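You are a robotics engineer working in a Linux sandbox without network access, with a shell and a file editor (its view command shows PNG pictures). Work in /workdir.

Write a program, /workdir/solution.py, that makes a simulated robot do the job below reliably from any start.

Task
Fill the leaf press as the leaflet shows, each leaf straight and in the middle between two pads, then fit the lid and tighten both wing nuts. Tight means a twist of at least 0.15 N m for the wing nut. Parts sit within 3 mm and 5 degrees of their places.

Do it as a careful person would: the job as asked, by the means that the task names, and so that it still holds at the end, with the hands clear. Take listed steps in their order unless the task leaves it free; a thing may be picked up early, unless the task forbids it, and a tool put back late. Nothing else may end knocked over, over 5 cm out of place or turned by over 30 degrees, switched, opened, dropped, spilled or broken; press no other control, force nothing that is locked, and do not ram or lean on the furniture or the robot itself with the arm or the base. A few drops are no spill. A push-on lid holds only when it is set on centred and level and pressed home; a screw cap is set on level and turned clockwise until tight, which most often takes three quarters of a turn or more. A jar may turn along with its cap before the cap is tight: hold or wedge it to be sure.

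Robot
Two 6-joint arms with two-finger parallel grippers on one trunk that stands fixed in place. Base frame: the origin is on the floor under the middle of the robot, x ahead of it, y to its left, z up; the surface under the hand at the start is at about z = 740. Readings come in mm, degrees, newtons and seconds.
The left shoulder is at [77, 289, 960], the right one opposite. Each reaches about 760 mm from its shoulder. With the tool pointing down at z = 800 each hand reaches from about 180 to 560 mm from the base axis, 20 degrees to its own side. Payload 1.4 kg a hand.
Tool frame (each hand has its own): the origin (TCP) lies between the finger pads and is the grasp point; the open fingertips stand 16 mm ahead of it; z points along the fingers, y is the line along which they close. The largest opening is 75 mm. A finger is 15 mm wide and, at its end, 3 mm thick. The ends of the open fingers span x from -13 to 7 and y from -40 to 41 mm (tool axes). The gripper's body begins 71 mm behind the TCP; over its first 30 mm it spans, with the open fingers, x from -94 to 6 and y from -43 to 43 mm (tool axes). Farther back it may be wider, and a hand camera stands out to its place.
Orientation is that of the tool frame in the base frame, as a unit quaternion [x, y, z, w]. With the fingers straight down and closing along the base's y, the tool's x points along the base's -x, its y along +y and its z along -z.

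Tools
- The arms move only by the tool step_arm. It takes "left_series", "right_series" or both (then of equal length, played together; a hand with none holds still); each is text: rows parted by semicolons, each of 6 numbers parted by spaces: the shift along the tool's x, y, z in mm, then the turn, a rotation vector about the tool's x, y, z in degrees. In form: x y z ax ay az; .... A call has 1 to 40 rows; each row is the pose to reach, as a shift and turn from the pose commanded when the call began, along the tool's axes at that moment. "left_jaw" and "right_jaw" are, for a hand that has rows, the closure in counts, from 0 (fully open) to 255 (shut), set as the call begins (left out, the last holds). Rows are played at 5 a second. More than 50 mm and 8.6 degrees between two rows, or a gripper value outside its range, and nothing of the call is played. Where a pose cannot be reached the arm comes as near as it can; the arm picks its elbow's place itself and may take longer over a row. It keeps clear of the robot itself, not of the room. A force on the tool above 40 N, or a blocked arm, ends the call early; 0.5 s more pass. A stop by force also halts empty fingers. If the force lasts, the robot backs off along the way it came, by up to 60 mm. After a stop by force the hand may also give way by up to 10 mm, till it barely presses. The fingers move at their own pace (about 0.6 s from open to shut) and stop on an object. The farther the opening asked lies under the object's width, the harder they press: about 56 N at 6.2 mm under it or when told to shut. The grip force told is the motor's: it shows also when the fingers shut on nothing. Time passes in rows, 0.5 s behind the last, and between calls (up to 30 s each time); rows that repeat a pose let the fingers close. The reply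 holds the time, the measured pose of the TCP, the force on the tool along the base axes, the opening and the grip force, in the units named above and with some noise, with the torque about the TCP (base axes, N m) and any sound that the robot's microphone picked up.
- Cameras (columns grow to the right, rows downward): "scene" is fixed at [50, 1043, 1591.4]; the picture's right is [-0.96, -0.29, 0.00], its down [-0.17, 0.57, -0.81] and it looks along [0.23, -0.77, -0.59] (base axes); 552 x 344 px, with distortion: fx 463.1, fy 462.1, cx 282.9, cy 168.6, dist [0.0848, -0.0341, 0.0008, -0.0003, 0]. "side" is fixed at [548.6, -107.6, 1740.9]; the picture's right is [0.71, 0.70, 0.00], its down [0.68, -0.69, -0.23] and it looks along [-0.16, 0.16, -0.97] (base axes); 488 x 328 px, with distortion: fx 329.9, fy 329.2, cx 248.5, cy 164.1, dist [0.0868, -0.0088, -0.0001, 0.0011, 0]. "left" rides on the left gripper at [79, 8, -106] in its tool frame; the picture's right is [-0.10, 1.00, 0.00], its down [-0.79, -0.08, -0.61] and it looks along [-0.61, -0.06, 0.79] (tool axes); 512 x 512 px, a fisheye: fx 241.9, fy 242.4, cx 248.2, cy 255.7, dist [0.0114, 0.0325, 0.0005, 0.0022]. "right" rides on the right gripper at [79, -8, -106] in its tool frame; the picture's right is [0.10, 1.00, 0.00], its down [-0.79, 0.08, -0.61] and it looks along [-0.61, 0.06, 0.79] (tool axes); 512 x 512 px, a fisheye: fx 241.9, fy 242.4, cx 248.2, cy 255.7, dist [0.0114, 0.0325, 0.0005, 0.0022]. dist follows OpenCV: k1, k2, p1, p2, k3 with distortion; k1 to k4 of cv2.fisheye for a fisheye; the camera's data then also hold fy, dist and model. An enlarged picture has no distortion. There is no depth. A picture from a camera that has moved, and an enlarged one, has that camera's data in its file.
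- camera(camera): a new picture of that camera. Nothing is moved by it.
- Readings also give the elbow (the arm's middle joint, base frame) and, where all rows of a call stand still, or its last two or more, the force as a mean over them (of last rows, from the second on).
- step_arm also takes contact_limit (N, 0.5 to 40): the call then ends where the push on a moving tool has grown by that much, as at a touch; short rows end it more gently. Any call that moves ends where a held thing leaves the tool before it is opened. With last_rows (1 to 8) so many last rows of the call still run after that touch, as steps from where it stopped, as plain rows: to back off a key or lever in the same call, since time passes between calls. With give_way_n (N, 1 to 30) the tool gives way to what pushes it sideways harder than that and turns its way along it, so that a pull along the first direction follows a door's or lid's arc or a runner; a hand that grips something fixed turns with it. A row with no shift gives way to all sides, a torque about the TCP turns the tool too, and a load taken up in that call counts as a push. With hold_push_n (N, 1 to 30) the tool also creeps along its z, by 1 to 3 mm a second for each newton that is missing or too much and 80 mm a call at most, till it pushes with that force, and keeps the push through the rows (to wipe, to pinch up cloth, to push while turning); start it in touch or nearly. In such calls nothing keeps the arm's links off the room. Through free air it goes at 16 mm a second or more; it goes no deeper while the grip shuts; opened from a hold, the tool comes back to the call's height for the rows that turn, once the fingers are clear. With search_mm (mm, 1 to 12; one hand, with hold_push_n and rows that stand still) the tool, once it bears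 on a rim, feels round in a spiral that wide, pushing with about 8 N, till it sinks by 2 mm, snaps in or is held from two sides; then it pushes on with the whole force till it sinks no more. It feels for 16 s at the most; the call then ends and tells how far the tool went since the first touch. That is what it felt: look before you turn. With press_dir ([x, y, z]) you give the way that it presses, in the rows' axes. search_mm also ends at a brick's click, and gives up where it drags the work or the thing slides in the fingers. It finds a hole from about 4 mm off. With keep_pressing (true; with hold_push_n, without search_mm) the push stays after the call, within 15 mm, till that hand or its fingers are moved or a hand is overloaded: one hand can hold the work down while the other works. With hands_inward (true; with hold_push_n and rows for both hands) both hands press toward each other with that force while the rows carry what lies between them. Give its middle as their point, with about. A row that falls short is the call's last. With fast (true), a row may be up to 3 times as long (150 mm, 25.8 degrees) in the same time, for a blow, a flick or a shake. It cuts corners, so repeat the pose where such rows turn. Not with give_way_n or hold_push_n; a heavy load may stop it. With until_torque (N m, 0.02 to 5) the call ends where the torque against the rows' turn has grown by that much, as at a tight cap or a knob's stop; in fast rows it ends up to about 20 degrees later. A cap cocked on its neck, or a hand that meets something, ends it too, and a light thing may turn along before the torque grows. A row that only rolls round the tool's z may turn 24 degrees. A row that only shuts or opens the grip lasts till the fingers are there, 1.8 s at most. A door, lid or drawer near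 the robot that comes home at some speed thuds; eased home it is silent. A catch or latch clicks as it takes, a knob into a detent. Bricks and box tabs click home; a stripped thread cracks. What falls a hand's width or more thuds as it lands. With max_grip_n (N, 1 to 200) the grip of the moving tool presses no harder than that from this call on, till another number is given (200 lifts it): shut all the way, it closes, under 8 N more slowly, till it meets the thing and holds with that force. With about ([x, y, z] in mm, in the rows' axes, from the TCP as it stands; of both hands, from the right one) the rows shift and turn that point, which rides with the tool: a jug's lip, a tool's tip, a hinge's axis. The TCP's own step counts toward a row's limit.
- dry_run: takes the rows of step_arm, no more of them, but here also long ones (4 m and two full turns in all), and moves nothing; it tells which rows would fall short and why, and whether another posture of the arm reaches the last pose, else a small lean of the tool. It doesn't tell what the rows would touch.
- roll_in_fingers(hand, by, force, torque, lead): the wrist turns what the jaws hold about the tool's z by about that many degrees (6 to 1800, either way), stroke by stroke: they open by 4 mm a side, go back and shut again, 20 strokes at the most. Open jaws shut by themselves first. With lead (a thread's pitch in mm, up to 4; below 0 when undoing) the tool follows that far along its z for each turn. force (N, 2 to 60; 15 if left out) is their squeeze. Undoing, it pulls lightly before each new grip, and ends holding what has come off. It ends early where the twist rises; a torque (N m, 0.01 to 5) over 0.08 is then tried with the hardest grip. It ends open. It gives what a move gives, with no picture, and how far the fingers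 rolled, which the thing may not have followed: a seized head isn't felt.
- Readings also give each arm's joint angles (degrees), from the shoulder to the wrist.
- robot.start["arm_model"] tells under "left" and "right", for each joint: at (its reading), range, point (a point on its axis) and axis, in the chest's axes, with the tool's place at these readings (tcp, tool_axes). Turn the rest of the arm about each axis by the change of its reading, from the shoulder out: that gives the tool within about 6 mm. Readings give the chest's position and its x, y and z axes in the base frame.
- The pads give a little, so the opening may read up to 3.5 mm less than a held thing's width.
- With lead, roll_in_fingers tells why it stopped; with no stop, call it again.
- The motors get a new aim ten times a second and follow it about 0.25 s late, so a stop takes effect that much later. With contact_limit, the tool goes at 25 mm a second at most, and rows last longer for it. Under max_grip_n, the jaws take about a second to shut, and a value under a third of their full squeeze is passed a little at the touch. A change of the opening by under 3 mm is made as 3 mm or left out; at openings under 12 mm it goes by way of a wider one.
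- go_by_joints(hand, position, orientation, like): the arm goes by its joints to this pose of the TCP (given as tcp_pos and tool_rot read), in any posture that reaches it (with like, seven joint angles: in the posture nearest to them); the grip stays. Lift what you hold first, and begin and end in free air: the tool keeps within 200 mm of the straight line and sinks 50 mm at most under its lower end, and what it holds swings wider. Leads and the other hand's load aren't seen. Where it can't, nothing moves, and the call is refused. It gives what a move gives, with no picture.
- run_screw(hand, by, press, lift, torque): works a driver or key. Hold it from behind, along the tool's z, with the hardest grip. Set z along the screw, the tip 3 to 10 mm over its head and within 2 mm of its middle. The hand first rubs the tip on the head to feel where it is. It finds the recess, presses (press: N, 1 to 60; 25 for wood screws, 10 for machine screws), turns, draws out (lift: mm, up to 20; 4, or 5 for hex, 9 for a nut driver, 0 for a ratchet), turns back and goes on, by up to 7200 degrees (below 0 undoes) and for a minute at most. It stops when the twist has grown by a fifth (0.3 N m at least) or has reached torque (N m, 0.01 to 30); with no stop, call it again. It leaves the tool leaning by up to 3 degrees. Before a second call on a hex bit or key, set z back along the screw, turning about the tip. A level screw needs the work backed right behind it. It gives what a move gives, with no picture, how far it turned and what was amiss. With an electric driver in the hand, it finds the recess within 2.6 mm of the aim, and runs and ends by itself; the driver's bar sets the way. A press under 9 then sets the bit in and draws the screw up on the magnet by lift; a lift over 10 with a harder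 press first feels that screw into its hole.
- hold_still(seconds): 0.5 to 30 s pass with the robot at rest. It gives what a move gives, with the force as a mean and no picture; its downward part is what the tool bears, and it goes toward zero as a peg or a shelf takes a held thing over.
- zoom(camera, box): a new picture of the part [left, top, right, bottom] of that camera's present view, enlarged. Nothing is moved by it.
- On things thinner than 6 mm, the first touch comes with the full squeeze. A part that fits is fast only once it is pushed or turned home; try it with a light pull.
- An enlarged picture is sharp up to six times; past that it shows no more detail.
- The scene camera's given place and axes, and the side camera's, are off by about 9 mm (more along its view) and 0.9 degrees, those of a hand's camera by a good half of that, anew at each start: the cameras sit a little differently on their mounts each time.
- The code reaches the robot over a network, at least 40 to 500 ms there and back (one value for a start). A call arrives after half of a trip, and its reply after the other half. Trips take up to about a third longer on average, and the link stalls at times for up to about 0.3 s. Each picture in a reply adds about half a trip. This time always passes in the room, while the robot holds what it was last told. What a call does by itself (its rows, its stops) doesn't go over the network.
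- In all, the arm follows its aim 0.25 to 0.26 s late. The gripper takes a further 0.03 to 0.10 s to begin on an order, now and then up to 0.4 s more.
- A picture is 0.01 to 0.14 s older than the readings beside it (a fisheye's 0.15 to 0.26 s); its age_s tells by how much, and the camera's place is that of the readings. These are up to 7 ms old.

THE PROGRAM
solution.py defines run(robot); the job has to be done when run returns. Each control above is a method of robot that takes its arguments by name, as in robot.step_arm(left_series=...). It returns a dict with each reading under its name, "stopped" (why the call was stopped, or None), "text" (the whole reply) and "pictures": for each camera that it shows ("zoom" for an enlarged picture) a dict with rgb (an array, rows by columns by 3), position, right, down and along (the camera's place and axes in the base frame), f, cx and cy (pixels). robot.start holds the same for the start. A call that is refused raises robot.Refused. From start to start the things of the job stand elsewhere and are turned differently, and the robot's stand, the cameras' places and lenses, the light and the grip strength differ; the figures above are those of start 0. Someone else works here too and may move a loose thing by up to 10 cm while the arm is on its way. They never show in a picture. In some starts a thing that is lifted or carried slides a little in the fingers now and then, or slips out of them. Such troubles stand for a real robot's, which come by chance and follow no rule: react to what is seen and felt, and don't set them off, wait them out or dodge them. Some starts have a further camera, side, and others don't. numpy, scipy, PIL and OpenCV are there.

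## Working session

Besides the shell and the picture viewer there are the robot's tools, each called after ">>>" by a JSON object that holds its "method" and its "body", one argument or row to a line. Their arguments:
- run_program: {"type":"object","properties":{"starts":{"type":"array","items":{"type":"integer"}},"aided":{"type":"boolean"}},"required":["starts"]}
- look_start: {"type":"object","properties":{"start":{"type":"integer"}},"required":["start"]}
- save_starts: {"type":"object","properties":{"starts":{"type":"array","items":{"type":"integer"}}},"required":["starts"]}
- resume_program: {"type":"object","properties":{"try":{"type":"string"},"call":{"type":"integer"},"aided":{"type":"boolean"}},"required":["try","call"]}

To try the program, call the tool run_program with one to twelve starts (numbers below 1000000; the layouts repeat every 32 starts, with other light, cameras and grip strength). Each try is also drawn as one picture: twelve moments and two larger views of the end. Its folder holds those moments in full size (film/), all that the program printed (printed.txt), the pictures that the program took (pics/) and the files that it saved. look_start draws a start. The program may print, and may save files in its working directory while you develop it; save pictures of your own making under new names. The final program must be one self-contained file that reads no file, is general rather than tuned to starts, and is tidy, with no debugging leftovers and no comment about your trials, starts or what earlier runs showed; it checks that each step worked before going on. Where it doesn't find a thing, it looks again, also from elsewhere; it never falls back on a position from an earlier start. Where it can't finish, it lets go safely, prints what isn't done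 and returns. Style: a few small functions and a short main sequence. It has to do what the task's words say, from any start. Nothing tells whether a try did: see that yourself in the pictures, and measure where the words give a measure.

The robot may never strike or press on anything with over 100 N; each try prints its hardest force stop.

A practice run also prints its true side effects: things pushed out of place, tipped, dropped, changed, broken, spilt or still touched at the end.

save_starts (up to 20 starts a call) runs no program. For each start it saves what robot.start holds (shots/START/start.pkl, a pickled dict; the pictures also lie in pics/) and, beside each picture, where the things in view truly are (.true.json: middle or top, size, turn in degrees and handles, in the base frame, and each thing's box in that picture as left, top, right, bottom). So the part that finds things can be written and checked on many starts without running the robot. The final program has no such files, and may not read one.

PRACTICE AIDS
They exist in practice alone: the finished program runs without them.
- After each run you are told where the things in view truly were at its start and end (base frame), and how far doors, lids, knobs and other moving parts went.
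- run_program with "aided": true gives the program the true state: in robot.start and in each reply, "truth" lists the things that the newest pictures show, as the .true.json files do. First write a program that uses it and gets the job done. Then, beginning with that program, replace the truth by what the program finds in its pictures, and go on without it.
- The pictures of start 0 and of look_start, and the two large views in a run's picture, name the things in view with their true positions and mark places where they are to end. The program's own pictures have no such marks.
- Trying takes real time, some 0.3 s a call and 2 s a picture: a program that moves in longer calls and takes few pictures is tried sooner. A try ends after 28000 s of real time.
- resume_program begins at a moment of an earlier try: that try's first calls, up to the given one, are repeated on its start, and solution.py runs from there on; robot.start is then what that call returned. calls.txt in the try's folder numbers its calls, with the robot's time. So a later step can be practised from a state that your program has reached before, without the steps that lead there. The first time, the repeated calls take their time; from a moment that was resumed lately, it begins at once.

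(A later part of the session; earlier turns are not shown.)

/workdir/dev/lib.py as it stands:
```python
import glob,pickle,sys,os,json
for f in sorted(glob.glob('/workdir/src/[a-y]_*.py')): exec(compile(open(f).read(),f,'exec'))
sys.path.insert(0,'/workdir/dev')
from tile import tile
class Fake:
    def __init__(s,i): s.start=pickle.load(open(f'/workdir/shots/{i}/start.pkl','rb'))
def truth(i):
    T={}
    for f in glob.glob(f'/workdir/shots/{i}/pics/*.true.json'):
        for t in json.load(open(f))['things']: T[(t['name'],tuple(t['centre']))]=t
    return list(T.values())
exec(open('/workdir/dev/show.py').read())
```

```bash
cd /workdir; for s in 1 11 6 20; do echo "=== $s"; grep -v 'sight_nut.*None' runs/024_start$s/printed.txt | cut -c1-190 | awk -F'[][ ]' '$2>=130' | head -90; done
```

```text
=== 1
[149 p31] sight_press left (373.9 133.3 742.0 y150.9 t0.0) top(373.9 133.3 742.1 y151.0 t0.2) s0.96 post0.94
[149 p31] plan_move press base (373.9 133.3 742.0 y150.9 t0.0) left at0 tilt0 -> (290.0 90.0 742.0 y80.0 t0.0)
[153 p32] sight_press left (373.4 132.7 742.0 y150.8 t0.0) top(373.2 132.8 742.0 y150.9 t0.1) s0.96 post0.91
[163 p32] pick press base w55.6
[176 p33] sight_press left (289.3 91.8 742.6 y80.6 t0.0) top(289.3 92.0 743.1 y80.6 t0.3) s0.96 post0.98
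[176 p33] persist == DONE place_press  call 85 cpu 8
[178 p34] sight_press left (289.2 91.4 742.2 y80.7 t0.0) top(289.3 91.3 742.4 y80.7 t0.4) s0.93 post0.78
[182 p35] sight_press left (289.8 91.2 742.6 y80.5 t0.0) top(289.5 91.2 743.0 y80.6 t0.4) s0.97 post0.97
[188 p36] sight_press left (291.2 89.6 741.9 y80.4 t0.0) top(290.2 90.8 741.8 y80.5 t0.6) s0.93 post0.88
[197 p37] sight_press right (289.0 91.1 741.9 y80.0 t0.0) top(293.0 93.6 742.4 y80.2 t0.2) s0.98 post0.96
[201 p38] sight_press right (287.7 92.4 741.9 y79.9 t0.0) top(286.4 91.3 742.0 y80.0 t0.8) s0.93 post0.88
[206 p39] sight_press right (288.1 93.5 741.7 y80.0 t0.0) top(286.7 91.0 739.5 y79.9 t0.1) s0.97 post0.95
[215 p41] sight_nut left [441.73 241.71] -> (439.0 232.9 754.9 y163.3 t114.5)
[215 p41] plan_restaging left (np.float64(343.31049066856093), 0) put (410.0 190.0 755.1 y-122.5 t180.0)
[220 p42] sight_nut left [441.62 241.62] -> (435.6 235.0 750.5 y162.8 t115.3)
[233 p42] grip_nut left rel-180 tilt0 w13.9
[250 p43] sight_nut left [411.83 189.1 ] -> (412.9 187.5 756.4 y-130.5 t115.8)
[250 p43] plan_restaging left (np.float64(319.96043016790054), 47) put (410.0 190.0 762.3 y87.5 t143.0)
[255 p44] sight_nut left [406.04 193.32] -> (410.1 189.0 747.6 y-129.5 t115.4)
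[270 p44] grip_nut left rel90 tilt47 w37.6
[288 p45] sight_nut left [410.64 198.11] -> (411.6 195.9 741.7 y-1.2 t1.4)
[291 p46] sight_nut left [411.78 195.75] -> (410.5 194.6 741.7 y-1.1 t1.3)
[306 p46] grip_nut left rel0 tilt0 w14.1
[306 p47] measure_load [-0.91 -0.72  1.59 -0.14  0.3   0.28] w14.1 s1.00 r0.12 post0.00 hole0.00
[314 p48] sight_press left (284.4 94.7 740.7 y79.4 t0.0) top(284.0 95.2 738.6 y79.7 t0.8) s1.00 post1.00
[314 p49] measure_load [-0.04 -0.08  0.29 -0.47 -0.28  0.08] w14.1 s0.99 r0.11 post0.00 hole0.00
[336 p49] turn_about left -184 yaw-122 F[-0.2 -0.9  4.4] M[ 0.01 -0.05  0.02] w13.9
[339 p50] sight_press left (278.1 97.4 741.5 y73.0 t0.0) top(278.1 97.3 741.0 y73.0 t0.3) s0.88 post0.78
[339 p51] sight_upright_nut left (297.1 160.4 795.2 y58.3 t0.0) off [-0.3 -0.1  3.7] s1.00
[339 p51] check_nut in press [65.8  0.2 53.7]
[372 p51] spin left 8.0 turns
[372 p52] sight_press left MISSED top(260.7 87.9 742.7 y77.0 t3.5) s0.37 post0.14
[378 p53] sight_press left MISSED top(258.3 75.2 742.9 y75.8 t1.7) s0.39 post0.00
[381 p55] sight_press left (255.2 54.6 742.0 y75.8 t0.0) top(255.2 54.6 742.0 y75.8 t0.0) s0.87 post0.64
[386 p56] sight_press left (253.9 50.3 743.7 y76.0 t0.0) top(253.7 50.5 744.4 y75.9 t1.2) s0.88 post0.74
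[386 p57] sight_upright_nut left (270.1 114.8 798.4 y61.3 t0.0) off [0.3 0.5 4.7] s0.98
[386 p57] check_nut in press [66.6 -0.1 54.7]
[425 p57] spin left 8.0 turns
[425 p58] sight_press left MISSED top(253.9 49.3 744.2 y69.1 t0.6) s0.35 post0.00
[428 p59] sight_press left MISSED top(251.6 41.6 744.3 y69.1 t0.5) s0.42 post0.00
[432 p61] sight_press left (240.6 14.6 742.2 y69.1 t0.0) top(241.2 14.4 742.4 y69.1 t0.7) s0.89 post0.81
[436 p62] sight_press left (241.0 10.2 744.5 y69.3 t0.0) top(240.8 10.4 745.6 y69.1 t0.9) s0.81 post0.77
[436 p63] sight_upright_nut left (264.5 72.6 799.8 y54.6 t0.0) off [0.1 0.7 5.3] s0.97
[436 p63] check_nut in press [66.7  0.1 55.3]
[475 p63] spin left 8.0 turns
[475 p64] sight_press left MISSED top(236.2 24.8 744.8 y76.4 t2.4) s0.60 post0.31
[478 p65] sight_press left (239.4 31.3 744.2 y76.5 t0.0) top(239.2 31.5 745.0 y76.5 t0.7) s0.88 post0.81
[478 p66] sight_upright_nut left (254.9 96.2 799.5 y60.4 t0.0) off [0.1 0.7 5.2] s0.97
[478 p66] check_nut in press [66.7  0.1 55.2]
[478 p66] persist == DONE add_nut  call 196 cpu 22
[482 p69] sight_nut left [557.77 268.12] -> (557.9 267.8 739.5 y94.2 t0.4)
[490 p70] sight_nut left [557.93 267.88] -> (556.1 272.2 741.8 y94.7 t1.5)
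[504 p70] grip_nut left rel0 tilt0 w13.9
[504 p71] measure_load [-0.51 -1.19 -0.01 -0.1  -0.84 -0.03] w13.9 s0.99 r0.11 post0.00 hole0.00
[514 p72] sight_press left (239.5 31.7 743.2 y76.2 t0.0) top(239.3 31.4 743.9 y76.1 t1.0) s0.93 post0.91
[514 p73] measure_load [ 0.41  0.06 -0.98  0.24 -0.06 -0.14] w13.9 s1.00 r0.13 post0.00 hole0.00
[537 p73] turn_about left -184 yaw-120 F[-1.8 -0.6  3. ] M[-0.05 -0.06  0.03] w13.9
[540 p74] sight_press left (239.3 29.1 744.5 y76.3 t0.0) top(239.2 29.5 745.7 y76.4 t0.8) s0.85 post0.59
[540 p75] sight_upright_nut left (224.4 -33.4 801.5 y60.5 t0.0) off [0.7 1.7 7. ] s1.00
[540 p75] check_nut in press [-64.2  -0.3  57. ]
[572 p75] spin left 7.0 turns
[572 p76] sight_press left (248.7 12.0 744.0 y83.5 t0.0) top(248.5 12.1 744.8 y83.6 t1.0) s0.84 post0.63
[572 p77] sight_upright_nut left (242.3 -50.8 802.8 y66.9 t0.0) off [1.  2.8 8.8] s0.98
[572 p77] check_nut in press [-63.1  -0.7  58.8]
[603 p77] spin left 7.0 turns
[603 p78] sight_press left (256.5 -6.2 744.3 y89.3 t0.0) top(256.3 -6.5 745.4 y89.4 t1.1) s0.80 post0.49
[603 p79] sight_upright_nut left (256.6 -69.2 803.4 y71.8 t0.0) off [0.9 3.  9.1] s0.98
[603 p79] check_nut in press [-63.   -0.9  59.1]
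[636 p79] spin left 7.0 turns
[636 p80] sight_press left (267.6 -16.6 744.0 y96.2 t0.0) top(267.3 -16.8 744.8 y96.3 t1.3) s0.81 post0.54
[636 p81] sight_upright_nut left (275.4 -79.7 801.9 y78.1 t0.0) off [0.7 2.5 7.8] s0.43
[636 p81] check_nut in press [-63.6  -0.9  57.8]
[636 p81] persist == DONE add_nut  call 249 cpu 29
[647 p82] sight_upright_nut right (273.1 -82.0 795.4 y77.7 t0.0) off [-1.6  0.2  3.4] s0.97
[650 p83] sight_upright_nut right (272.9 -82.3 796.1 y78.3 t0.0) off [-0.2 -0.4  0.7] s0.97
[666 p83] turn_about right -127 yaw-48 F[ 0.9  0.6 -1.2] M[-0.06  0.05 -0.03] w13.9
[667 p83] stroke right (268.9 -82.2 795.9 y-47.8 t0.0)
[671 p84] sight_upright_nut right (269.4 -82.3 794.5 y132.4 t0.0) off [ 0.5 -0.1 -1.4] s1.00
[686 p84] turn_about right -180 yaw-48 F[-0.7  0.1  0.2] M[0.03 0.07 0.01] w13.9
[688 p84] stroke right (266.5 -82.4 793.0 y-47.7 t0.0)
t: 687.8
left_mean force: [0.33, -0.01, -0.29]
left_joint angles: [-20.9, 6.2, 0.0, 108.6, 62.4, 88.1, -11.1]
right_mean force: [-0.45, -0.17, -0.5]
right_joint angles: [37.4, 19.4, 0.0, 122.1, 39.5, 92.6, 85.6]
right joints allow a turn about the tool's z of: [30.0, -210.0]
chest position: [-0.0, 0.1, 960.1]
chest axes: [[1.0, 0.0, 0.0], [0.0, 1.0, 0.0], [0.0, 0.0, 1.0]]
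=== 11
[130 p30] pick press base w55.6
[142 p31] sight_press left (308.7 59.4 743.6 y100.4 t0.0) top(309.1 58.8 744.5 y100.2 t0.6) s0.94 post0.92
[142 p31] persist == DONE place_press  call 78 cpu 7
[144 p32] sight_press left (308.2 60.6 743.6 y100.3 t0.0) top(308.7 59.8 744.7 y100.3 t0.6) s0.93 post0.90
[148 p33] sight_press left (308.6 60.7 744.0 y100.3 t0.0) top(309.2 61.0 744.9 y100.5 t0.3) s0.93 post0.87
[153 p34] sight_press left (306.7 61.7 743.3 y100.2 t0.0) top(308.0 60.3 744.3 y100.7 t0.7) s0.96 post0.96
[162 p35] sight_press right (307.5 61.5 742.0 y100.0 t0.0) top(307.3 62.7 742.4 y100.4 t0.8) s0.90 post0.77
[166 p36] sight_press right (307.8 62.9 741.9 y100.7 t0.0) top(305.1 61.2 741.7 y100.3 t1.5) s0.96 post1.00
[171 p37] sight_press right (308.0 64.4 741.7 y100.8 t0.0) top(307.3 62.7 740.2 y100.7 t0.4) s0.91 post0.82
[179 p43] sight_nut left [497.28  72.58] -> (488.8 72.5 754.5 y75.8 t114.1)
[179 p43] plan_restaging left (np.float64(75.75806824992091), 0) put (450.0 120.0 755.1 y155.2 t180.0)
[189 p44] sight_nut left [497.67  70.28] -> (490.5 67.0 751.9 y75.8 t116.4)
[203 p44] grip_nut left rel0 tilt0 w14.0
[218 p45] sight_nut left [451.74 123.41] -> (452.5 126.9 750.7 y-18.2 t115.9)
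[218 p45] plan_restaging right (np.float64(71.84387166796826), 47) put (390.0 70.0 762.3 y128.2 t143.0)
[228 p46] sight_nut right [449.7  118.31] -> (451.8 124.9 748.8 y-18.2 t115.8)
[241 p46] grip_nut right rel90 tilt47 w37.4
[263 p47] sight_nut left [384.76  76.6 ] -> (391.0 74.7 741.9 y37.3 t0.1)
[267 p48] sight_nut left [390.97  74.7 ] -> (389.2 73.3 741.9 y37.0 t1.0)
[281 p48] grip_nut left rel0 tilt0 w14.0
[281 p49] measure_load [-0.34  1.35  0.8  -0.33  0.2   0.11] w14.0 s1.00 r0.09 post0.00 hole0.00
[287 p50] sight_press left (308.5 64.0 742.0 y100.0 t0.0) top(308.5 63.9 741.9 y100.1 t0.2) s0.85 post0.90
[287 p51] measure_load [ 0.1   0.01 -0.1   0.14  0.08 -0.07] w14.0 s0.99 r0.10 post0.00 hole0.00
[301 p51] turn_about left -184 yaw-127 F[1.  0.8 3.4] M[0.04 0.05 0.03] w14.0
[304 p52] sight_press left (307.5 62.0 742.8 y98.2 t0.0) top(307.7 62.3 743.8 y98.5 t0.6) s0.86 post0.65
[304 p53] sight_upright_nut left (298.6 128.3 798.7 y53.1 t0.0) off [0.5 0.9 5.9] s0.97
[304 p53] check_nut in press [66.8 -0.7 55.9]
[337 p53] spin left 8.0 turns
[337 p54] sight_press left MISSED top(307.5 39.5 745.1 y98.6 t4.8) s0.55 post0.42
[342 p55] sight_press left MISSED top(305.5 50.8 742.6 y97.8 t0.7) s0.47 post0.22
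[345 p57] sight_press left (309.2 32.2 741.7 y97.9 t0.0) top(309.5 32.1 741.1 y97.9 t0.3) s0.89 post0.70
[348 p58] sight_press left (308.7 32.7 743.0 y98.1 t0.0) top(308.7 32.4 743.8 y98.0 t0.7) s0.84 post0.71
[348 p59] sight_upright_nut left (299.2 98.3 798.5 y49.9 t0.0) off [-0.1  0.3  5.5] s0.99
[348 p59] check_nut in press [66.3  0.1 55.5]
[386 p59] spin left 7.8 turns
[386 p60] sight_press left MISSED top(292.9 17.3 742.7 y104.3 t2.1) s0.55 post0.05
[388 p61] sight_press left MISSED top(295.7 10.8 742.6 y104.4 t2.2) s0.54 post0.24
[391 p63] sight_press left (299.8 -3.5 741.6 y104.4 t0.0) top(299.9 -3.6 740.9 y104.5 t0.5) s0.91 post0.82
[395 p64] sight_press left (298.3 -3.3 742.6 y104.4 t0.0) top(298.5 -4.0 743.1 y104.3 t1.4) s0.79 post0.51
[395 p65] sight_upright_nut left (281.8 60.8 798.7 y56.3 t0.0) off [-0.   0.2  6.1] s0.98
[395 p65] check_nut in press [66.2 -0.  56.1]
[433 p65] spin left 8.0 turns
[433 p66] sight_press left MISSED top(290.0 7.5 742.9 y102.8 t1.9) s0.54 post0.09
[435 p67] sight_press left MISSED top(291.5 5.2 741.1 y102.9 t3.1) s0.51 post0.12
[438 p69] sight_press left (288.7 23.8 741.8 y102.7 t0.0) top(288.4 23.9 741.7 y102.7 t0.2) s0.88 post0.69
[442 p70] sight_press left (287.0 23.2 742.7 y102.9 t0.0) top(287.0 22.9 742.7 y102.7 t1.0) s0.86 post0.62
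[442 p71] sight_upright_nut left (272.1 87.6 798.8 y53.6 t0.0) off [-0.2  0.1  6.1] s0.98
[442 p71] check_nut in press [66.2  0.2 56.1]
[442 p71] persist == DONE add_nut  call 198 cpu 24
[445 p77] sight_nut left [533.57 189.24] -> (539.1 186.7 756.0 y-106.9 t116.2)
[445 p77] plan_restaging left (np.float64(343.50925407297467), 47) put (480.0 210.0 762.3 y92.9 t143.0)
[453 p78] sight_nut left [530.51 189.29] -> (535.2 184.9 745.3 y-105.9 t115.8)
[468 p78] grip_nut left rel90 tilt47 w37.1
[485 p79] sight_nut left [479.53 218.41] -> (483.8 213.6 739.1 y5.8 t1.8)
[488 p80] sight_nut left [484.04 213.33] -> (482.7 213.4 737.4 y5.6 t1.9)
[496 p80] grip_nut left rel0 tilt0 w14.0
[496 p81] measure_load [-0.18 -0.67  1.36 -0.76 -0.21  0.14] w14.0 s1.00 r0.11 post0.00 hole0.00
[504 p82] sight_press left (286.3 22.4 742.4 y102.8 t0.0) top(286.1 22.4 742.8 y102.9 t0.6) s0.91 post0.83
[504 p83] measure_load [ 0.29  0.02 -0.43 -0.09  0.06 -0.1 ] w14.0 s0.99 r0.12 post0.00 hole0.00
[527 p83] turn_about left -184 yaw-146 F[0.1 0.6 1.9] M[-0.09 -0.02 -0.03] w14.0
[530 p84] sight_press left (292.1 20.6 743.7 y98.1 t0.0) top(292.3 21.3 745.0 y98.1 t0.4) s0.82 post0.63
[530 p85] sight_upright_nut left (302.5 -43.7 800.2 y34.5 t0.0) off [1.  1.  6.5] s1.00
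[530 p85] check_nut in press [-65.1  -1.2  56.5]
[560 p85] spin left 7.0 turns
[560 p86] sight_press left MISSED top(294.2 11.2 744.4 y95.4 t1.5) s0.54 post0.18
[565 p87] sight_press left MISSED top(296.0 12.4 742.5 y94.3 t4.4) s0.50 post0.45
[568 p89] sight_press left (298.8 0.5 742.2 y94.8 t0.0) top(298.5 0.7 742.4 y94.8 t0.3) s0.84 post0.53
[573 p90] sight_press left (295.8 -0.1 742.4 y95.0 t0.0) top(295.9 -0.3 742.4 y94.9 t0.8) s0.76 post0.59
[573 p91] sight_upright_nut left (301.0 -63.0 800.6 y31.8 t0.0) off [-0.5  2.9  8.2] s0.59
[573 p91] check_nut in press [-63.1   0.3  58.2]
[606 p91] spin left 7.0 turns
[606 p92] sight_press left (287.4 -19.9 742.3 y85.9 t0.0) top(287.5 -20.2 742.4 y85.8 t0.7) s0.87 post0.46
[606 p93] TROUBLE in sight_upright_nut : a wing nut is not on its bolt
Trying again, because a wing nut is not on its bolt.
[686 p131] TROUBLE in fetch_nut : no loose wing nut is to be seen
Not done no loose wing nut is to be seen
=== 6
[135 p30] pick press base w55.6
[146 p31] sight_press left (319.9 79.8 742.7 y90.0 t0.0) top(319.7 79.9 743.2 y90.0 t0.4) s0.95 post0.96
[146 p31] persist == DONE place_press  call 78 cpu 8
[148 p32] sight_press left (319.7 80.0 742.7 y90.0 t0.0) top(320.4 79.2 743.5 y90.1 t0.4) s0.97 post0.99
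[152 p33] sight_press left (319.9 80.1 742.5 y89.9 t0.0) top(319.9 81.0 742.9 y89.9 t0.2) s0.96 post0.94
[157 p34] sight_press left (320.0 79.4 742.0 y90.0 t0.0) top(320.0 79.5 742.2 y90.0 t0.3) s0.93 post0.88
[166 p35] sight_press right (321.2 80.1 741.9 y90.0 t0.0) top(321.0 80.5 741.6 y90.2 t0.2) s0.96 post0.95
[170 p36] sight_press right (321.1 80.0 741.7 y90.3 t0.0) top(319.6 79.5 741.1 y90.3 t0.7) s0.98 post0.97
[176 p37] sight_press right (320.2 80.8 742.0 y90.1 t0.0) top(319.6 78.7 741.2 y90.1 t0.1) s0.93 post0.86
[184 p43] sight_nut left [525.47 125.92] -> (520.8 134.9 751.1 y84.4 t115.5)
[184 p43] plan_restaging left (np.float64(84.39465897111738), 0) put (460.0 150.0 755.1 y159.4 t180.0)
[196 p44] sight_nut left [529.81 133.98] -> (521.7 131.4 753.3 y83.4 t116.0)
[205 p44] grip_nut left rel0 tilt0 w14.3
[220 p45] sight_nut left [460.55 152.67] -> (463.7 153.9 751.3 y-17.6 t116.0)
[220 p45] plan_restaging right (np.float64(72.66255553642179), 47) put (390.0 110.0 762.3 y131.2 t143.0)
[231 p46] sight_nut right [460.98 145.28] -> (463.3 152.1 749.3 y-17.4 t116.4)
[244 p46] grip_nut right rel90 tilt47 w37.2
[268 p47] sight_nut left [383.98 119.19] -> (389.5 114.1 741.9 y40.3 t0.3)
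[272 p48] sight_nut left [389.44 114.1 ] -> (388.3 112.0 741.8 y40.0 t1.2)
[283 p48] grip_nut left rel0 tilt0 w13.8
[283 p49] measure_load [ 1.15 -0.17  1.38 -0.49 -0.48  0.49] w13.8 s1.00 r0.08 post0.00 hole0.00
[290 p50] sight_press left (321.1 81.9 741.3 y89.9 t0.0) top(321.0 81.7 740.2 y89.9 t0.5) s0.90 post0.95
[290 p51] measure_load [ 0.23 -0.11 -0.3  -0.26  0.35 -0.01] w13.8 s1.00 r0.08 post0.00 hole0.00
[311 p51] turn_about left -184 yaw-122 F[-0.8 -0.7  4.9] M[-0.02  0.06  0.05] w13.8
[315 p52] sight_press left (321.3 80.7 742.6 y89.3 t0.0) top(321.1 81.0 743.5 y89.4 t1.0) s0.86 post0.54
[315 p53] sight_upright_nut left (322.3 147.0 797.7 y59.1 t0.0) off [0.3 0.3 5.1] s0.97
[315 p53] check_nut in press [66.3 -0.3 55.1]
[347 p53] spin left 8.0 turns
[347 p54] sight_press left MISSED top(322.3 67.4 742.1 y87.0 t1.3) s0.56 post0.26
[353 p55] sight_press left MISSED top(320.5 62.8 744.3 y86.9 t4.6) s0.63 post0.46
[356 p57] sight_press left (321.9 51.2 741.8 y87.0 t0.0) top(321.5 51.2 741.3 y86.9 t0.8) s0.86 post0.69
[360 p58] sight_press left (320.8 50.6 742.9 y87.0 t0.0) top(320.7 50.6 743.4 y87.0 t0.6) s0.87 post0.73
[360 p59] sight_upright_nut left (324.3 116.6 798.4 y56.7 t0.0) off [0.  0.1 5.5] s0.99
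[360 p59] check_nut in press [66.1 -0.  55.5]
[398 p59] spin left 8.0 turns
[398 p60] sight_press left MISSED top(311.6 30.3 742.1 y90.4 t0.4) s0.48 post0.24
[400 p61] sight_press left MISSED top(311.8 30.5 743.2 y90.2 t3.3) s0.50 post0.29
[404 p63] sight_press left (313.2 12.0 741.9 y90.0 t0.0) top(312.7 12.1 741.7 y90.0 t0.5) s0.88 post0.67
[407 p64] sight_press left (312.1 12.2 742.7 y90.2 t0.0) top(312.2 11.7 743.3 y90.2 t0.4) s0.83 post0.67
[407 p65] sight_upright_nut left (311.9 78.2 798.0 y59.8 t0.0) off [0.  0.1 5.3] s0.98
[407 p65] check_nut in press [66.1 -0.  55.3]
[446 p65] spin left 8.0 turns
[446 p66] sight_press left MISSED top(302.7 -5.6 740.7 y92.6 t2.4) s0.57 post0.31
[448 p67] sight_press left MISSED top(303.6 -8.6 741.0 y92.8 t2.4) s0.57 post0.18
[452 p69] sight_press left (304.4 -22.5 742.0 y92.9 t0.0) top(304.4 -22.5 741.9 y92.9 t0.0) s0.90 post0.72
[456 p70] sight_press left MISSED top(303.6 -23.2 743.0 y92.8 t0.8) s0.68 post0.65
[459 p72] sight_press left (304.4 -22.3 741.9 y92.8 t0.0) top(304.3 -22.2 741.9 y92.8 t0.1) s0.90 post0.72
[463 p73] sight_press left MISSED top(304.0 -23.3 742.4 y92.6 t1.2) s0.65 post0.69
[466 p75] sight_press left (305.9 -22.1 741.6 y92.9 t0.0) top(306.0 -22.1 741.4 y92.9 t0.1) s0.91 post0.73
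[466 p75] TROUBLE in check_nut : the press cannot be measured
Trying again, because the press cannot be measured.
[473 p80] sight_nut left [591.4   90.56] -> (589.5 83.3 743.7 y97.4 t0.8)
[473 p80] plan_restaging left (np.float64(277.36965992904175), 35) put (450.0 120.0 757.4 y155.2 t145.0)
[482 p81] grip_nut left rel-180 tilt35 MOVED
[487 p82] sight_nut left [589.43  83.21] -> (591.7 80.4 742.1 y98.2 t1.7)
[487 p82] plan_restaging left (np.float64(278.2229131756376), 35) put (450.0 120.0 757.4 y155.2 t145.0)
[492 p83] grip_nut left rel-180 tilt35 MOVED
[498 p84] sight_nut left [591.84  80.14] -> (589.9 82.8 742.0 y98.3 t1.1)
[498 p84] plan_restaging left (np.float64(278.3076377843066), 35) put (450.0 120.0 757.4 y155.2 t145.0)
[504 p85] grip_nut left rel-180 tilt35 MOVED
[509 p86] sight_nut left [589.86  82.57] -> (590.5 81.4 741.7 y98.0 t0.8)
[509 p86] plan_restaging left (np.float64(277.97957138688685), 35) put (450.0 120.0 757.4 y155.2 t145.0)
[514 p87] grip_nut left rel-180 tilt35 MOVED
[520 p88] sight_nut left [590.44  81.22] -> (589.3 82.1 742.7 y98.4 t1.4)
[520 p88] plan_restaging left (np.float64(278.38750134362925), 35) put (450.0 120.0 757.4 y155.2 t145.0)
[526 p89] grip_nut left rel-180 tilt35 MOVED
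[531 p90] sight_nut left [589.32  81.86] -> (591.9 80.6 742.2 y98.2 t1.7)
[531 p90] plan_restaging left (np.float64(278.181203686684), 35) put (450.0 120.0 757.4 y155.2 t145.0)
[536 p91] grip_nut left rel-180 tilt35 MOVED
[541 p92] sight_nut left [592.04  80.38] -> (589.6 81.3 742.9 y98.3 t1.3)
[541 p92] plan_restaging left (np.float64(278.33706557500057), 35) put (450.0 120.0 757.4 y155.2 t145.0)
[547 p93] grip_nut left rel-180 tilt35 MOVED
[553 p94] sight_nut left [589.53  81.12] -> (589.6 81.3 743.6 y98.4 t1.3)
[553 p94] plan_restaging left (np.float64(278.44535683988846), 35) put (450.0 120.0 757.4 y155.2 t145.0)
[559 p95] grip_nut left rel-180 tilt35 MOVED
[564 p96] sight_nut left [589.53  81.08] -> (589.3 81.5 742.5 y98.4 t1.5)
[564 p96] plan_restaging left (np.float64(278.4178480825002), 35) put (450.0 120.0 757.4 y155.2 t145.0)
[570 p97] grip_nut left rel-180 tilt35 MOVED
[570 p97] TROUBLE in fetch_nut : no wing nut can be taken by its hub
Not done no wing nut can be taken by its hub
=== 20
[136 p30] pick press base w55.6
[150 p31] sight_press left (287.8 102.1 742.3 y79.9 t0.0) top(287.8 102.1 742.5 y79.8 t0.3) s0.95 post0.95
[150 p31] persist == DONE place_press  call 77 cpu 6
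[152 p32] sight_press left (287.8 102.4 742.2 y79.8 t0.0) top(288.2 102.0 742.3 y79.9 t0.5) s0.96 post0.96
[157 p33] sight_press left (288.4 102.2 742.7 y79.6 t0.0) top(288.3 102.7 743.2 y79.6 t0.2) s0.94 post0.91
[162 p34] sight_press left (289.0 101.2 741.9 y79.7 t0.0) top(288.5 101.3 741.9 y79.8 t0.4) s0.94 post0.86
[171 p35] sight_press right (289.3 102.9 741.6 y79.9 t0.0) top(290.3 102.6 741.0 y79.9 t0.5) s0.95 post0.91
[175 p36] sight_press right (289.4 102.5 742.2 y80.2 t0.0) top(288.4 101.5 742.3 y79.9 t0.8) s0.94 post0.94
[180 p37] sight_press right (289.5 102.2 742.2 y80.2 t0.0) top(288.7 102.4 742.3 y80.2 t0.3) s0.94 post0.91
[189 p45] sight_nut left [553.63 241.4 ] -> (558.2 236.8 756.1 y-115.3 t115.7)
[189 p45] plan_restaging left (np.float64(335.14336256834986), 47) put (480.0 240.0 762.3 y71.9 t143.0)
[201 p46] sight_nut left [550.03 240.56] -> (560.9 239.2 751.6 y-115.3 t115.7)
[213 p46] grip_nut left rel90 tilt47 w37.4
[215 p46] note left STOP stopped in row 3 (left hand): the held thing left the tool; the commanded pose is now the measured one
[215 p46] TROUBLE in fetch_nut : the left arm was stopped on its way: stopped in row 3 (left hand): the held thing left the tool; the commanded pose is now the measured one
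Trying again, because the left arm was stopped on its way: stopped in row 3 (left hand): the held thing left the tool; the commanded pose is now the measured one.
[225 p53] sight_nut left [534.94 257.14] -> (540.4 252.5 755.6 y-113.3 t115.1)
[225 p53] plan_restaging left (np.float64(336.90651314139944), 47) put (480.0 250.0 762.3 y73.2 t143.0)
[237 p54] sight_nut left [532.1  256.06] -> (542.2 255.4 751.2 y-112.9 t115.8)
[248 p54] grip_nut left rel90 tilt47 w37.4
[267 p55] sight_nut left [482.72 257.94] -> (480.7 255.9 745.0 y163.2 t2.2)
[270 p56] sight_nut left [481.06 256.08] -> (480.5 256.5 743.6 y-16.4 t1.3)
[283 p56] grip_nut left rel-180 tilt0 w13.9
[283 p57] measure_load [ 0.96 -0.4   0.36 -0.41 -0.46 -0.24] w13.9 s1.00 r0.09 post0.00 hole0.00
[292 p58] sight_press left (290.1 103.7 741.4 y80.0 t0.0) top(290.1 103.8 740.3 y80.3 t0.5) s1.00 post1.00
[292 p59] measure_load [-0.   -0.1   0.06 -0.24 -0.07  0.02] w13.9 s1.00 r0.09 post0.00 hole0.00
[313 p59] turn_about left -184 yaw-120 F[-0.2  0.   5. ] M[-0.03  0.06  0.01] w13.9
[316 p60] sight_press left (290.7 102.9 742.0 y79.7 t0.0) top(290.4 103.0 742.3 y79.8 t2.1) s0.86 post0.60
[316 p61] sight_upright_nut left (303.4 168.6 797.9 y60.2 t0.0) off [0.9 0.8 5.9] s0.98
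[316 p61] check_nut in press [66.9 -0.7 55.9]
[349 p61] spin left 8.0 turns
[349 p62] sight_press left (291.2 78.0 742.2 y73.9 t0.0) top(291.1 78.0 742.4 y73.9 t0.1) s0.88 post0.71
[349 p63] sight_upright_nut left (310.0 142.1 797.6 y54.6 t0.0) off [0.6 0.7 5.4] s0.98
[349 p63] check_nut in press [66.9 -0.3 55.4]
[382 p63] spin left 7.7 turns
[382 p64] sight_press left MISSED top(271.7 67.7 742.3 y79.5 t1.7) s0.34 post0.05
[387 p65] sight_press left MISSED top(269.6 61.1 742.8 y79.1 t0.4) s0.48 post0.15
[391 p67] sight_press left (265.5 41.6 742.0 y78.9 t0.0) top(265.1 41.8 741.8 y78.9 t0.4) s0.89 post0.67
[395 p68] sight_press left (266.0 39.3 742.8 y79.2 t0.0) top(265.9 39.3 743.2 y79.1 t0.7) s0.87 post0.77
[395 p69] sight_upright_nut left (278.4 104.4 798.1 y60.2 t0.0) off [0.1 0.3 5.2] s0.28
[395 p69] check_nut in press [66.3 -0.  55.2]
[434 p69] spin left 8.0 turns
[434 p70] sight_press left MISSED top(254.3 18.0 742.8 y77.0 t3.6) s0.48 post0.30
[436 p71] sight_press left MISSED top(257.3 30.5 742.8 y77.0 t0.6) s0.45 post0.00
[439 p73] sight_press left (250.5 2.1 741.9 y76.9 t0.0) top(251.2 1.7 741.7 y76.9 t0.4) s0.91 post0.78
[443 p74] sight_press left (250.8 0.2 743.5 y77.1 t0.0) top(250.8 0.0 744.4 y77.1 t0.5) s0.82 post0.77
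[443 p75] sight_upright_nut left (265.6 64.8 798.6 y58.1 t0.0) off [0.1 0.3 5.1] s0.27
[443 p75] check_nut in press [66.3 -0.  55.1]
[443 p75] persist == DONE add_nut  call 196 cpu 30
[477 p83] sight_press left (250.8 0.4 742.7 y77.2 t0.0) top(250.8 0.3 743.1 y77.2 t0.5) s0.82 post0.77
[477 p83] plan_move press base (250.8 0.4 742.7 y77.2 t0.0) right at0 tilt0 -> (280.0 30.0 742.0 y90.0 t0.0)
[489 p84] sight_press right (249.9 0.3 741.9 y77.1 t0.0) top(249.8 0.2 741.7 y77.1 t0.0) s0.92 post0.87
[498 p84] pick press base w55.6
[503 p84] note right STOP stopped in row 5 (right hand): the held thing left the tool; the commanded pose is now the measured one
[503 p84] TROUBLE in place_press : the right arm was stopped on its way: stopped in row 5 (right hand): the held thing left the tool; the commanded pose is now the measured one
Trying again, because the right arm was stopped on its way: stopped in row 5 (right hand): the held thing left the tool; the commanded pose is now the measured one.
[546 p92] sight_press left MISSED top(254.2 -11.7 746.6 y85.5 t3.7) s0.11 post0.27
[550 p94] sight_press left (291.8 34.8 742.1 y95.9 t0.0) top(291.2 35.1 742.2 y95.8 t0.4) s0.86 post0.60
[554 p95] sight_press left (292.0 33.3 741.8 y96.1 t0.0) top(292.2 33.1 741.4 y95.9 t0.9) s0.73 post0.73
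[554 p95] plan_move press base (292.0 33.3 741.8 y96.1 t0.0) right at0 tilt0 -> (390.0 50.0 742.0 y90.0 t0.0)
[566 p96] sight_press right (291.3 33.4 742.0 y96.3 t0.0) top(291.3 33.4 741.9 y96.3 t0.1) s0.96 post0.90
[575 p96] pick press base w55.6
[586 p97] sight_press right (393.0 49.4 741.9 y89.8 t0.0) top(393.0 49.4 741.8 y89.8 t0.1) s0.95 post0.92
[602 p105] sight_nut left [545.2  152.44] -> (547.2 160.9 750.2 y-5.0 t116.0)
[602 p105] plan_restaging left (np.float64(84.97058455237668), 0) put (470.0 170.0 755.1 y162.4 t180.0)
[610 p106] sight_nut left [546.45 151.9 ] -> (546.4 158.7 750.0 y-5.3 t116.9)
[624 p106] grip_nut left rel90 tilt0 w37.4
[626 p106] note left STOP stopped in row 3 (left hand): the held thing left the tool; the commanded pose is now the measured one
[626 p106] TROUBLE in fetch_nut : the left arm was stopped on its way: stopped in row 3 (left hand): the held thing left the tool; the commanded pose is now the measured one
Not done the left arm was stopped on its way: stopped in row 3 (left hand): the held thing left the tool; the commanded pose is now the measured one
```

View /workdir/runs/024_start1/film.png

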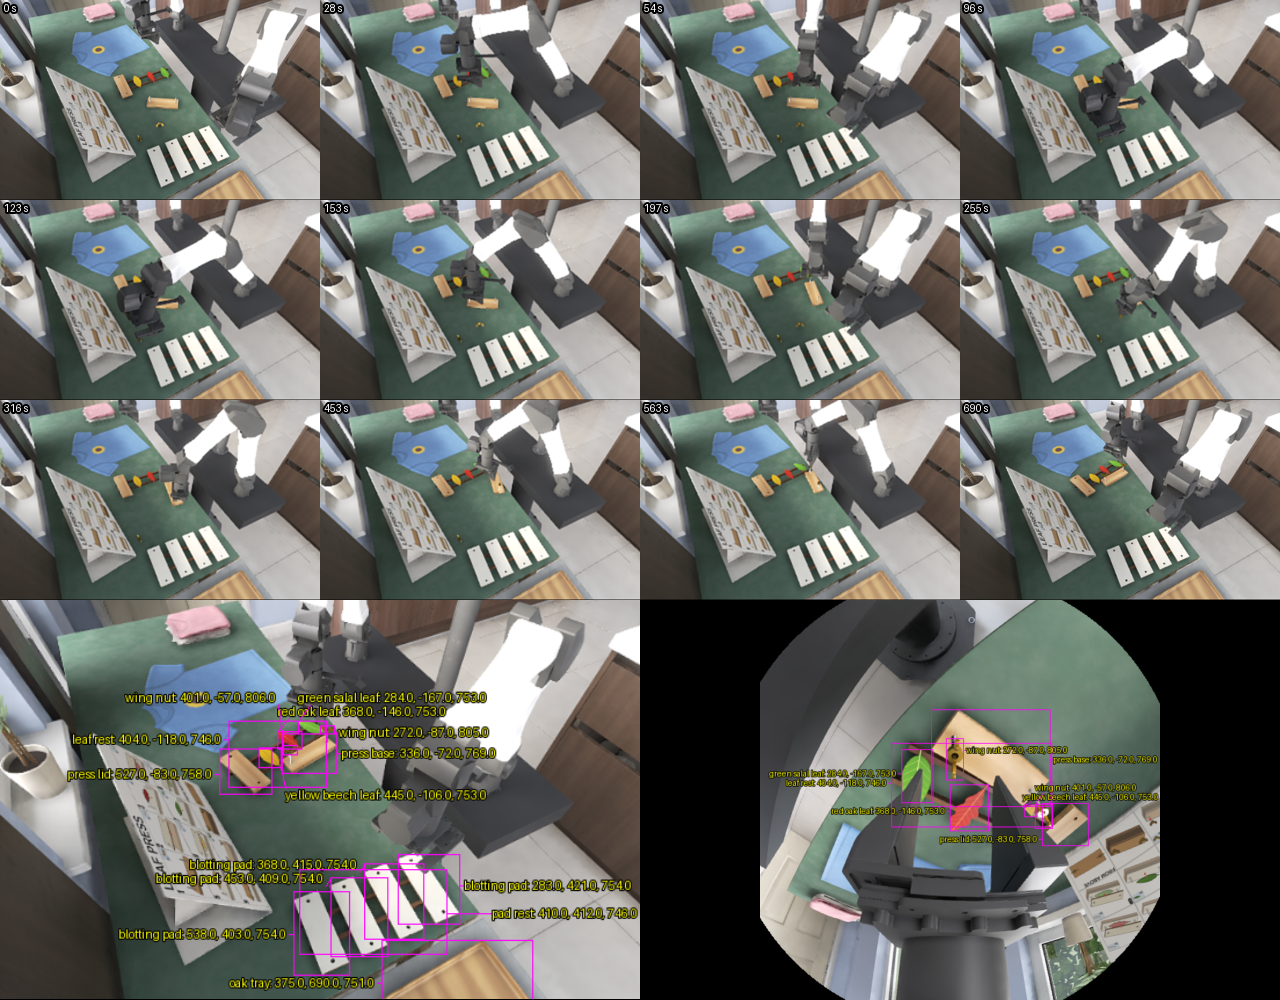

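```bash
cd /workdir; tail -22 runs/024_start1/calls.txt | cut -c1-170; cat dev/raw.py dev/fits.py
```

```text
245 632.2 s step_arm
246 633.7 s step_arm
247 636.0 s step_arm
248 636.3 s zoom
249 637.4 s zoom
250 643.6 s step_arm
251 647.3 s step_arm
252 647.6 s zoom
253 649.6 s step_arm
254 650.0 s zoom
255 653.2 s step_arm
256 655.8 s step_arm
257 659.5 s step_arm
258 665.5 s step_arm
259 667.4 s step_arm
260 671.1 s step_arm
261 671.5 s zoom
262 674.6 s step_arm
263 678.4 s step_arm
264 686.1 s step_arm
265 687.8 s step_arm
266 689.6 s step_arm
exec(open('/workdir/dev/fits.py').read().split("if __name__")[0])
d=glob.glob('/workdir/runs/%s*'%sys.argv[1])[0]; F,pics=load_fits(d); ims=[]
for n in map(int,sys.argv[2:]):
    im=cv2.imread(pics[n-1]); cv2.putText(im,'p%d'%n,(4,20),0,.7,(0,255,255),2); ims.append(im)
k=len(ims); tile(ims,'/workdir/view/t.png',min(k,3 if k<7 else 4),1.0 if k<3 else .8 if k<7 else .6)
exec(open('/workdir/dev/lib.py').read())
def load_fits(d):
    pics=[p for p in sorted(glob.glob(d+'/pics/*.png'),key=lambda p:int(os.path.basename(p).split('_')[0])) if int(os.path.basename(p).split('_')[0])>0]
    out=[]
    with open(d+'/fits.pkl','rb') as f:
        while 1:
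            try: r=pickle.load(f)
            except EOFError: break
            r['file']=pics[r['n']-1] if r['n']<=len(pics) else None; out.append(r)
    return out,pics
def view_of(r):
    rgb=cv2.imread(r['file'])[...,::-1]; v=View(dict(r['lens'],rgb=rgb),r['camera']); v.blind=np.unpackbits(r['blind'])[:rgb.shape[0]*rgb.shape[1]].reshape(rgb.shape[:2])
    sh=Shape(**{k:x for k,x in r['shape'].items() if k not in ('points','spacing')}); return v,sh
if __name__=='__main__':
    d=glob.glob('/workdir/runs/%s*'%sys.argv[1])[0]; F,pics=load_fits(d); ims=[]
    for n in map(int,sys.argv[2:]):
        rs=[r for r in F if r['n']==n]; im=None
        if not rs: im=cv2.imread(pics[n-1])
        for mat in dict.fromkeys(r['shape']['material'] for r in rs):
            r=max((r for r in rs if r['shape']['material']==mat),key=lambda r:r['score']); v,sh=view_of(r); f=Fit(r['pose'],r['matched']); im=show(v,sh,f,im)
        cv2.putText(im,'p%d'%n,(4,20),0,.7,(0,255,255),2); ims.append(im)
    k=len(ims); tile(ims,'/workdir/view/t.png',min(k,3 if k<7 else 4),1.0 if k<3 else .8 if k<7 else .6)
```

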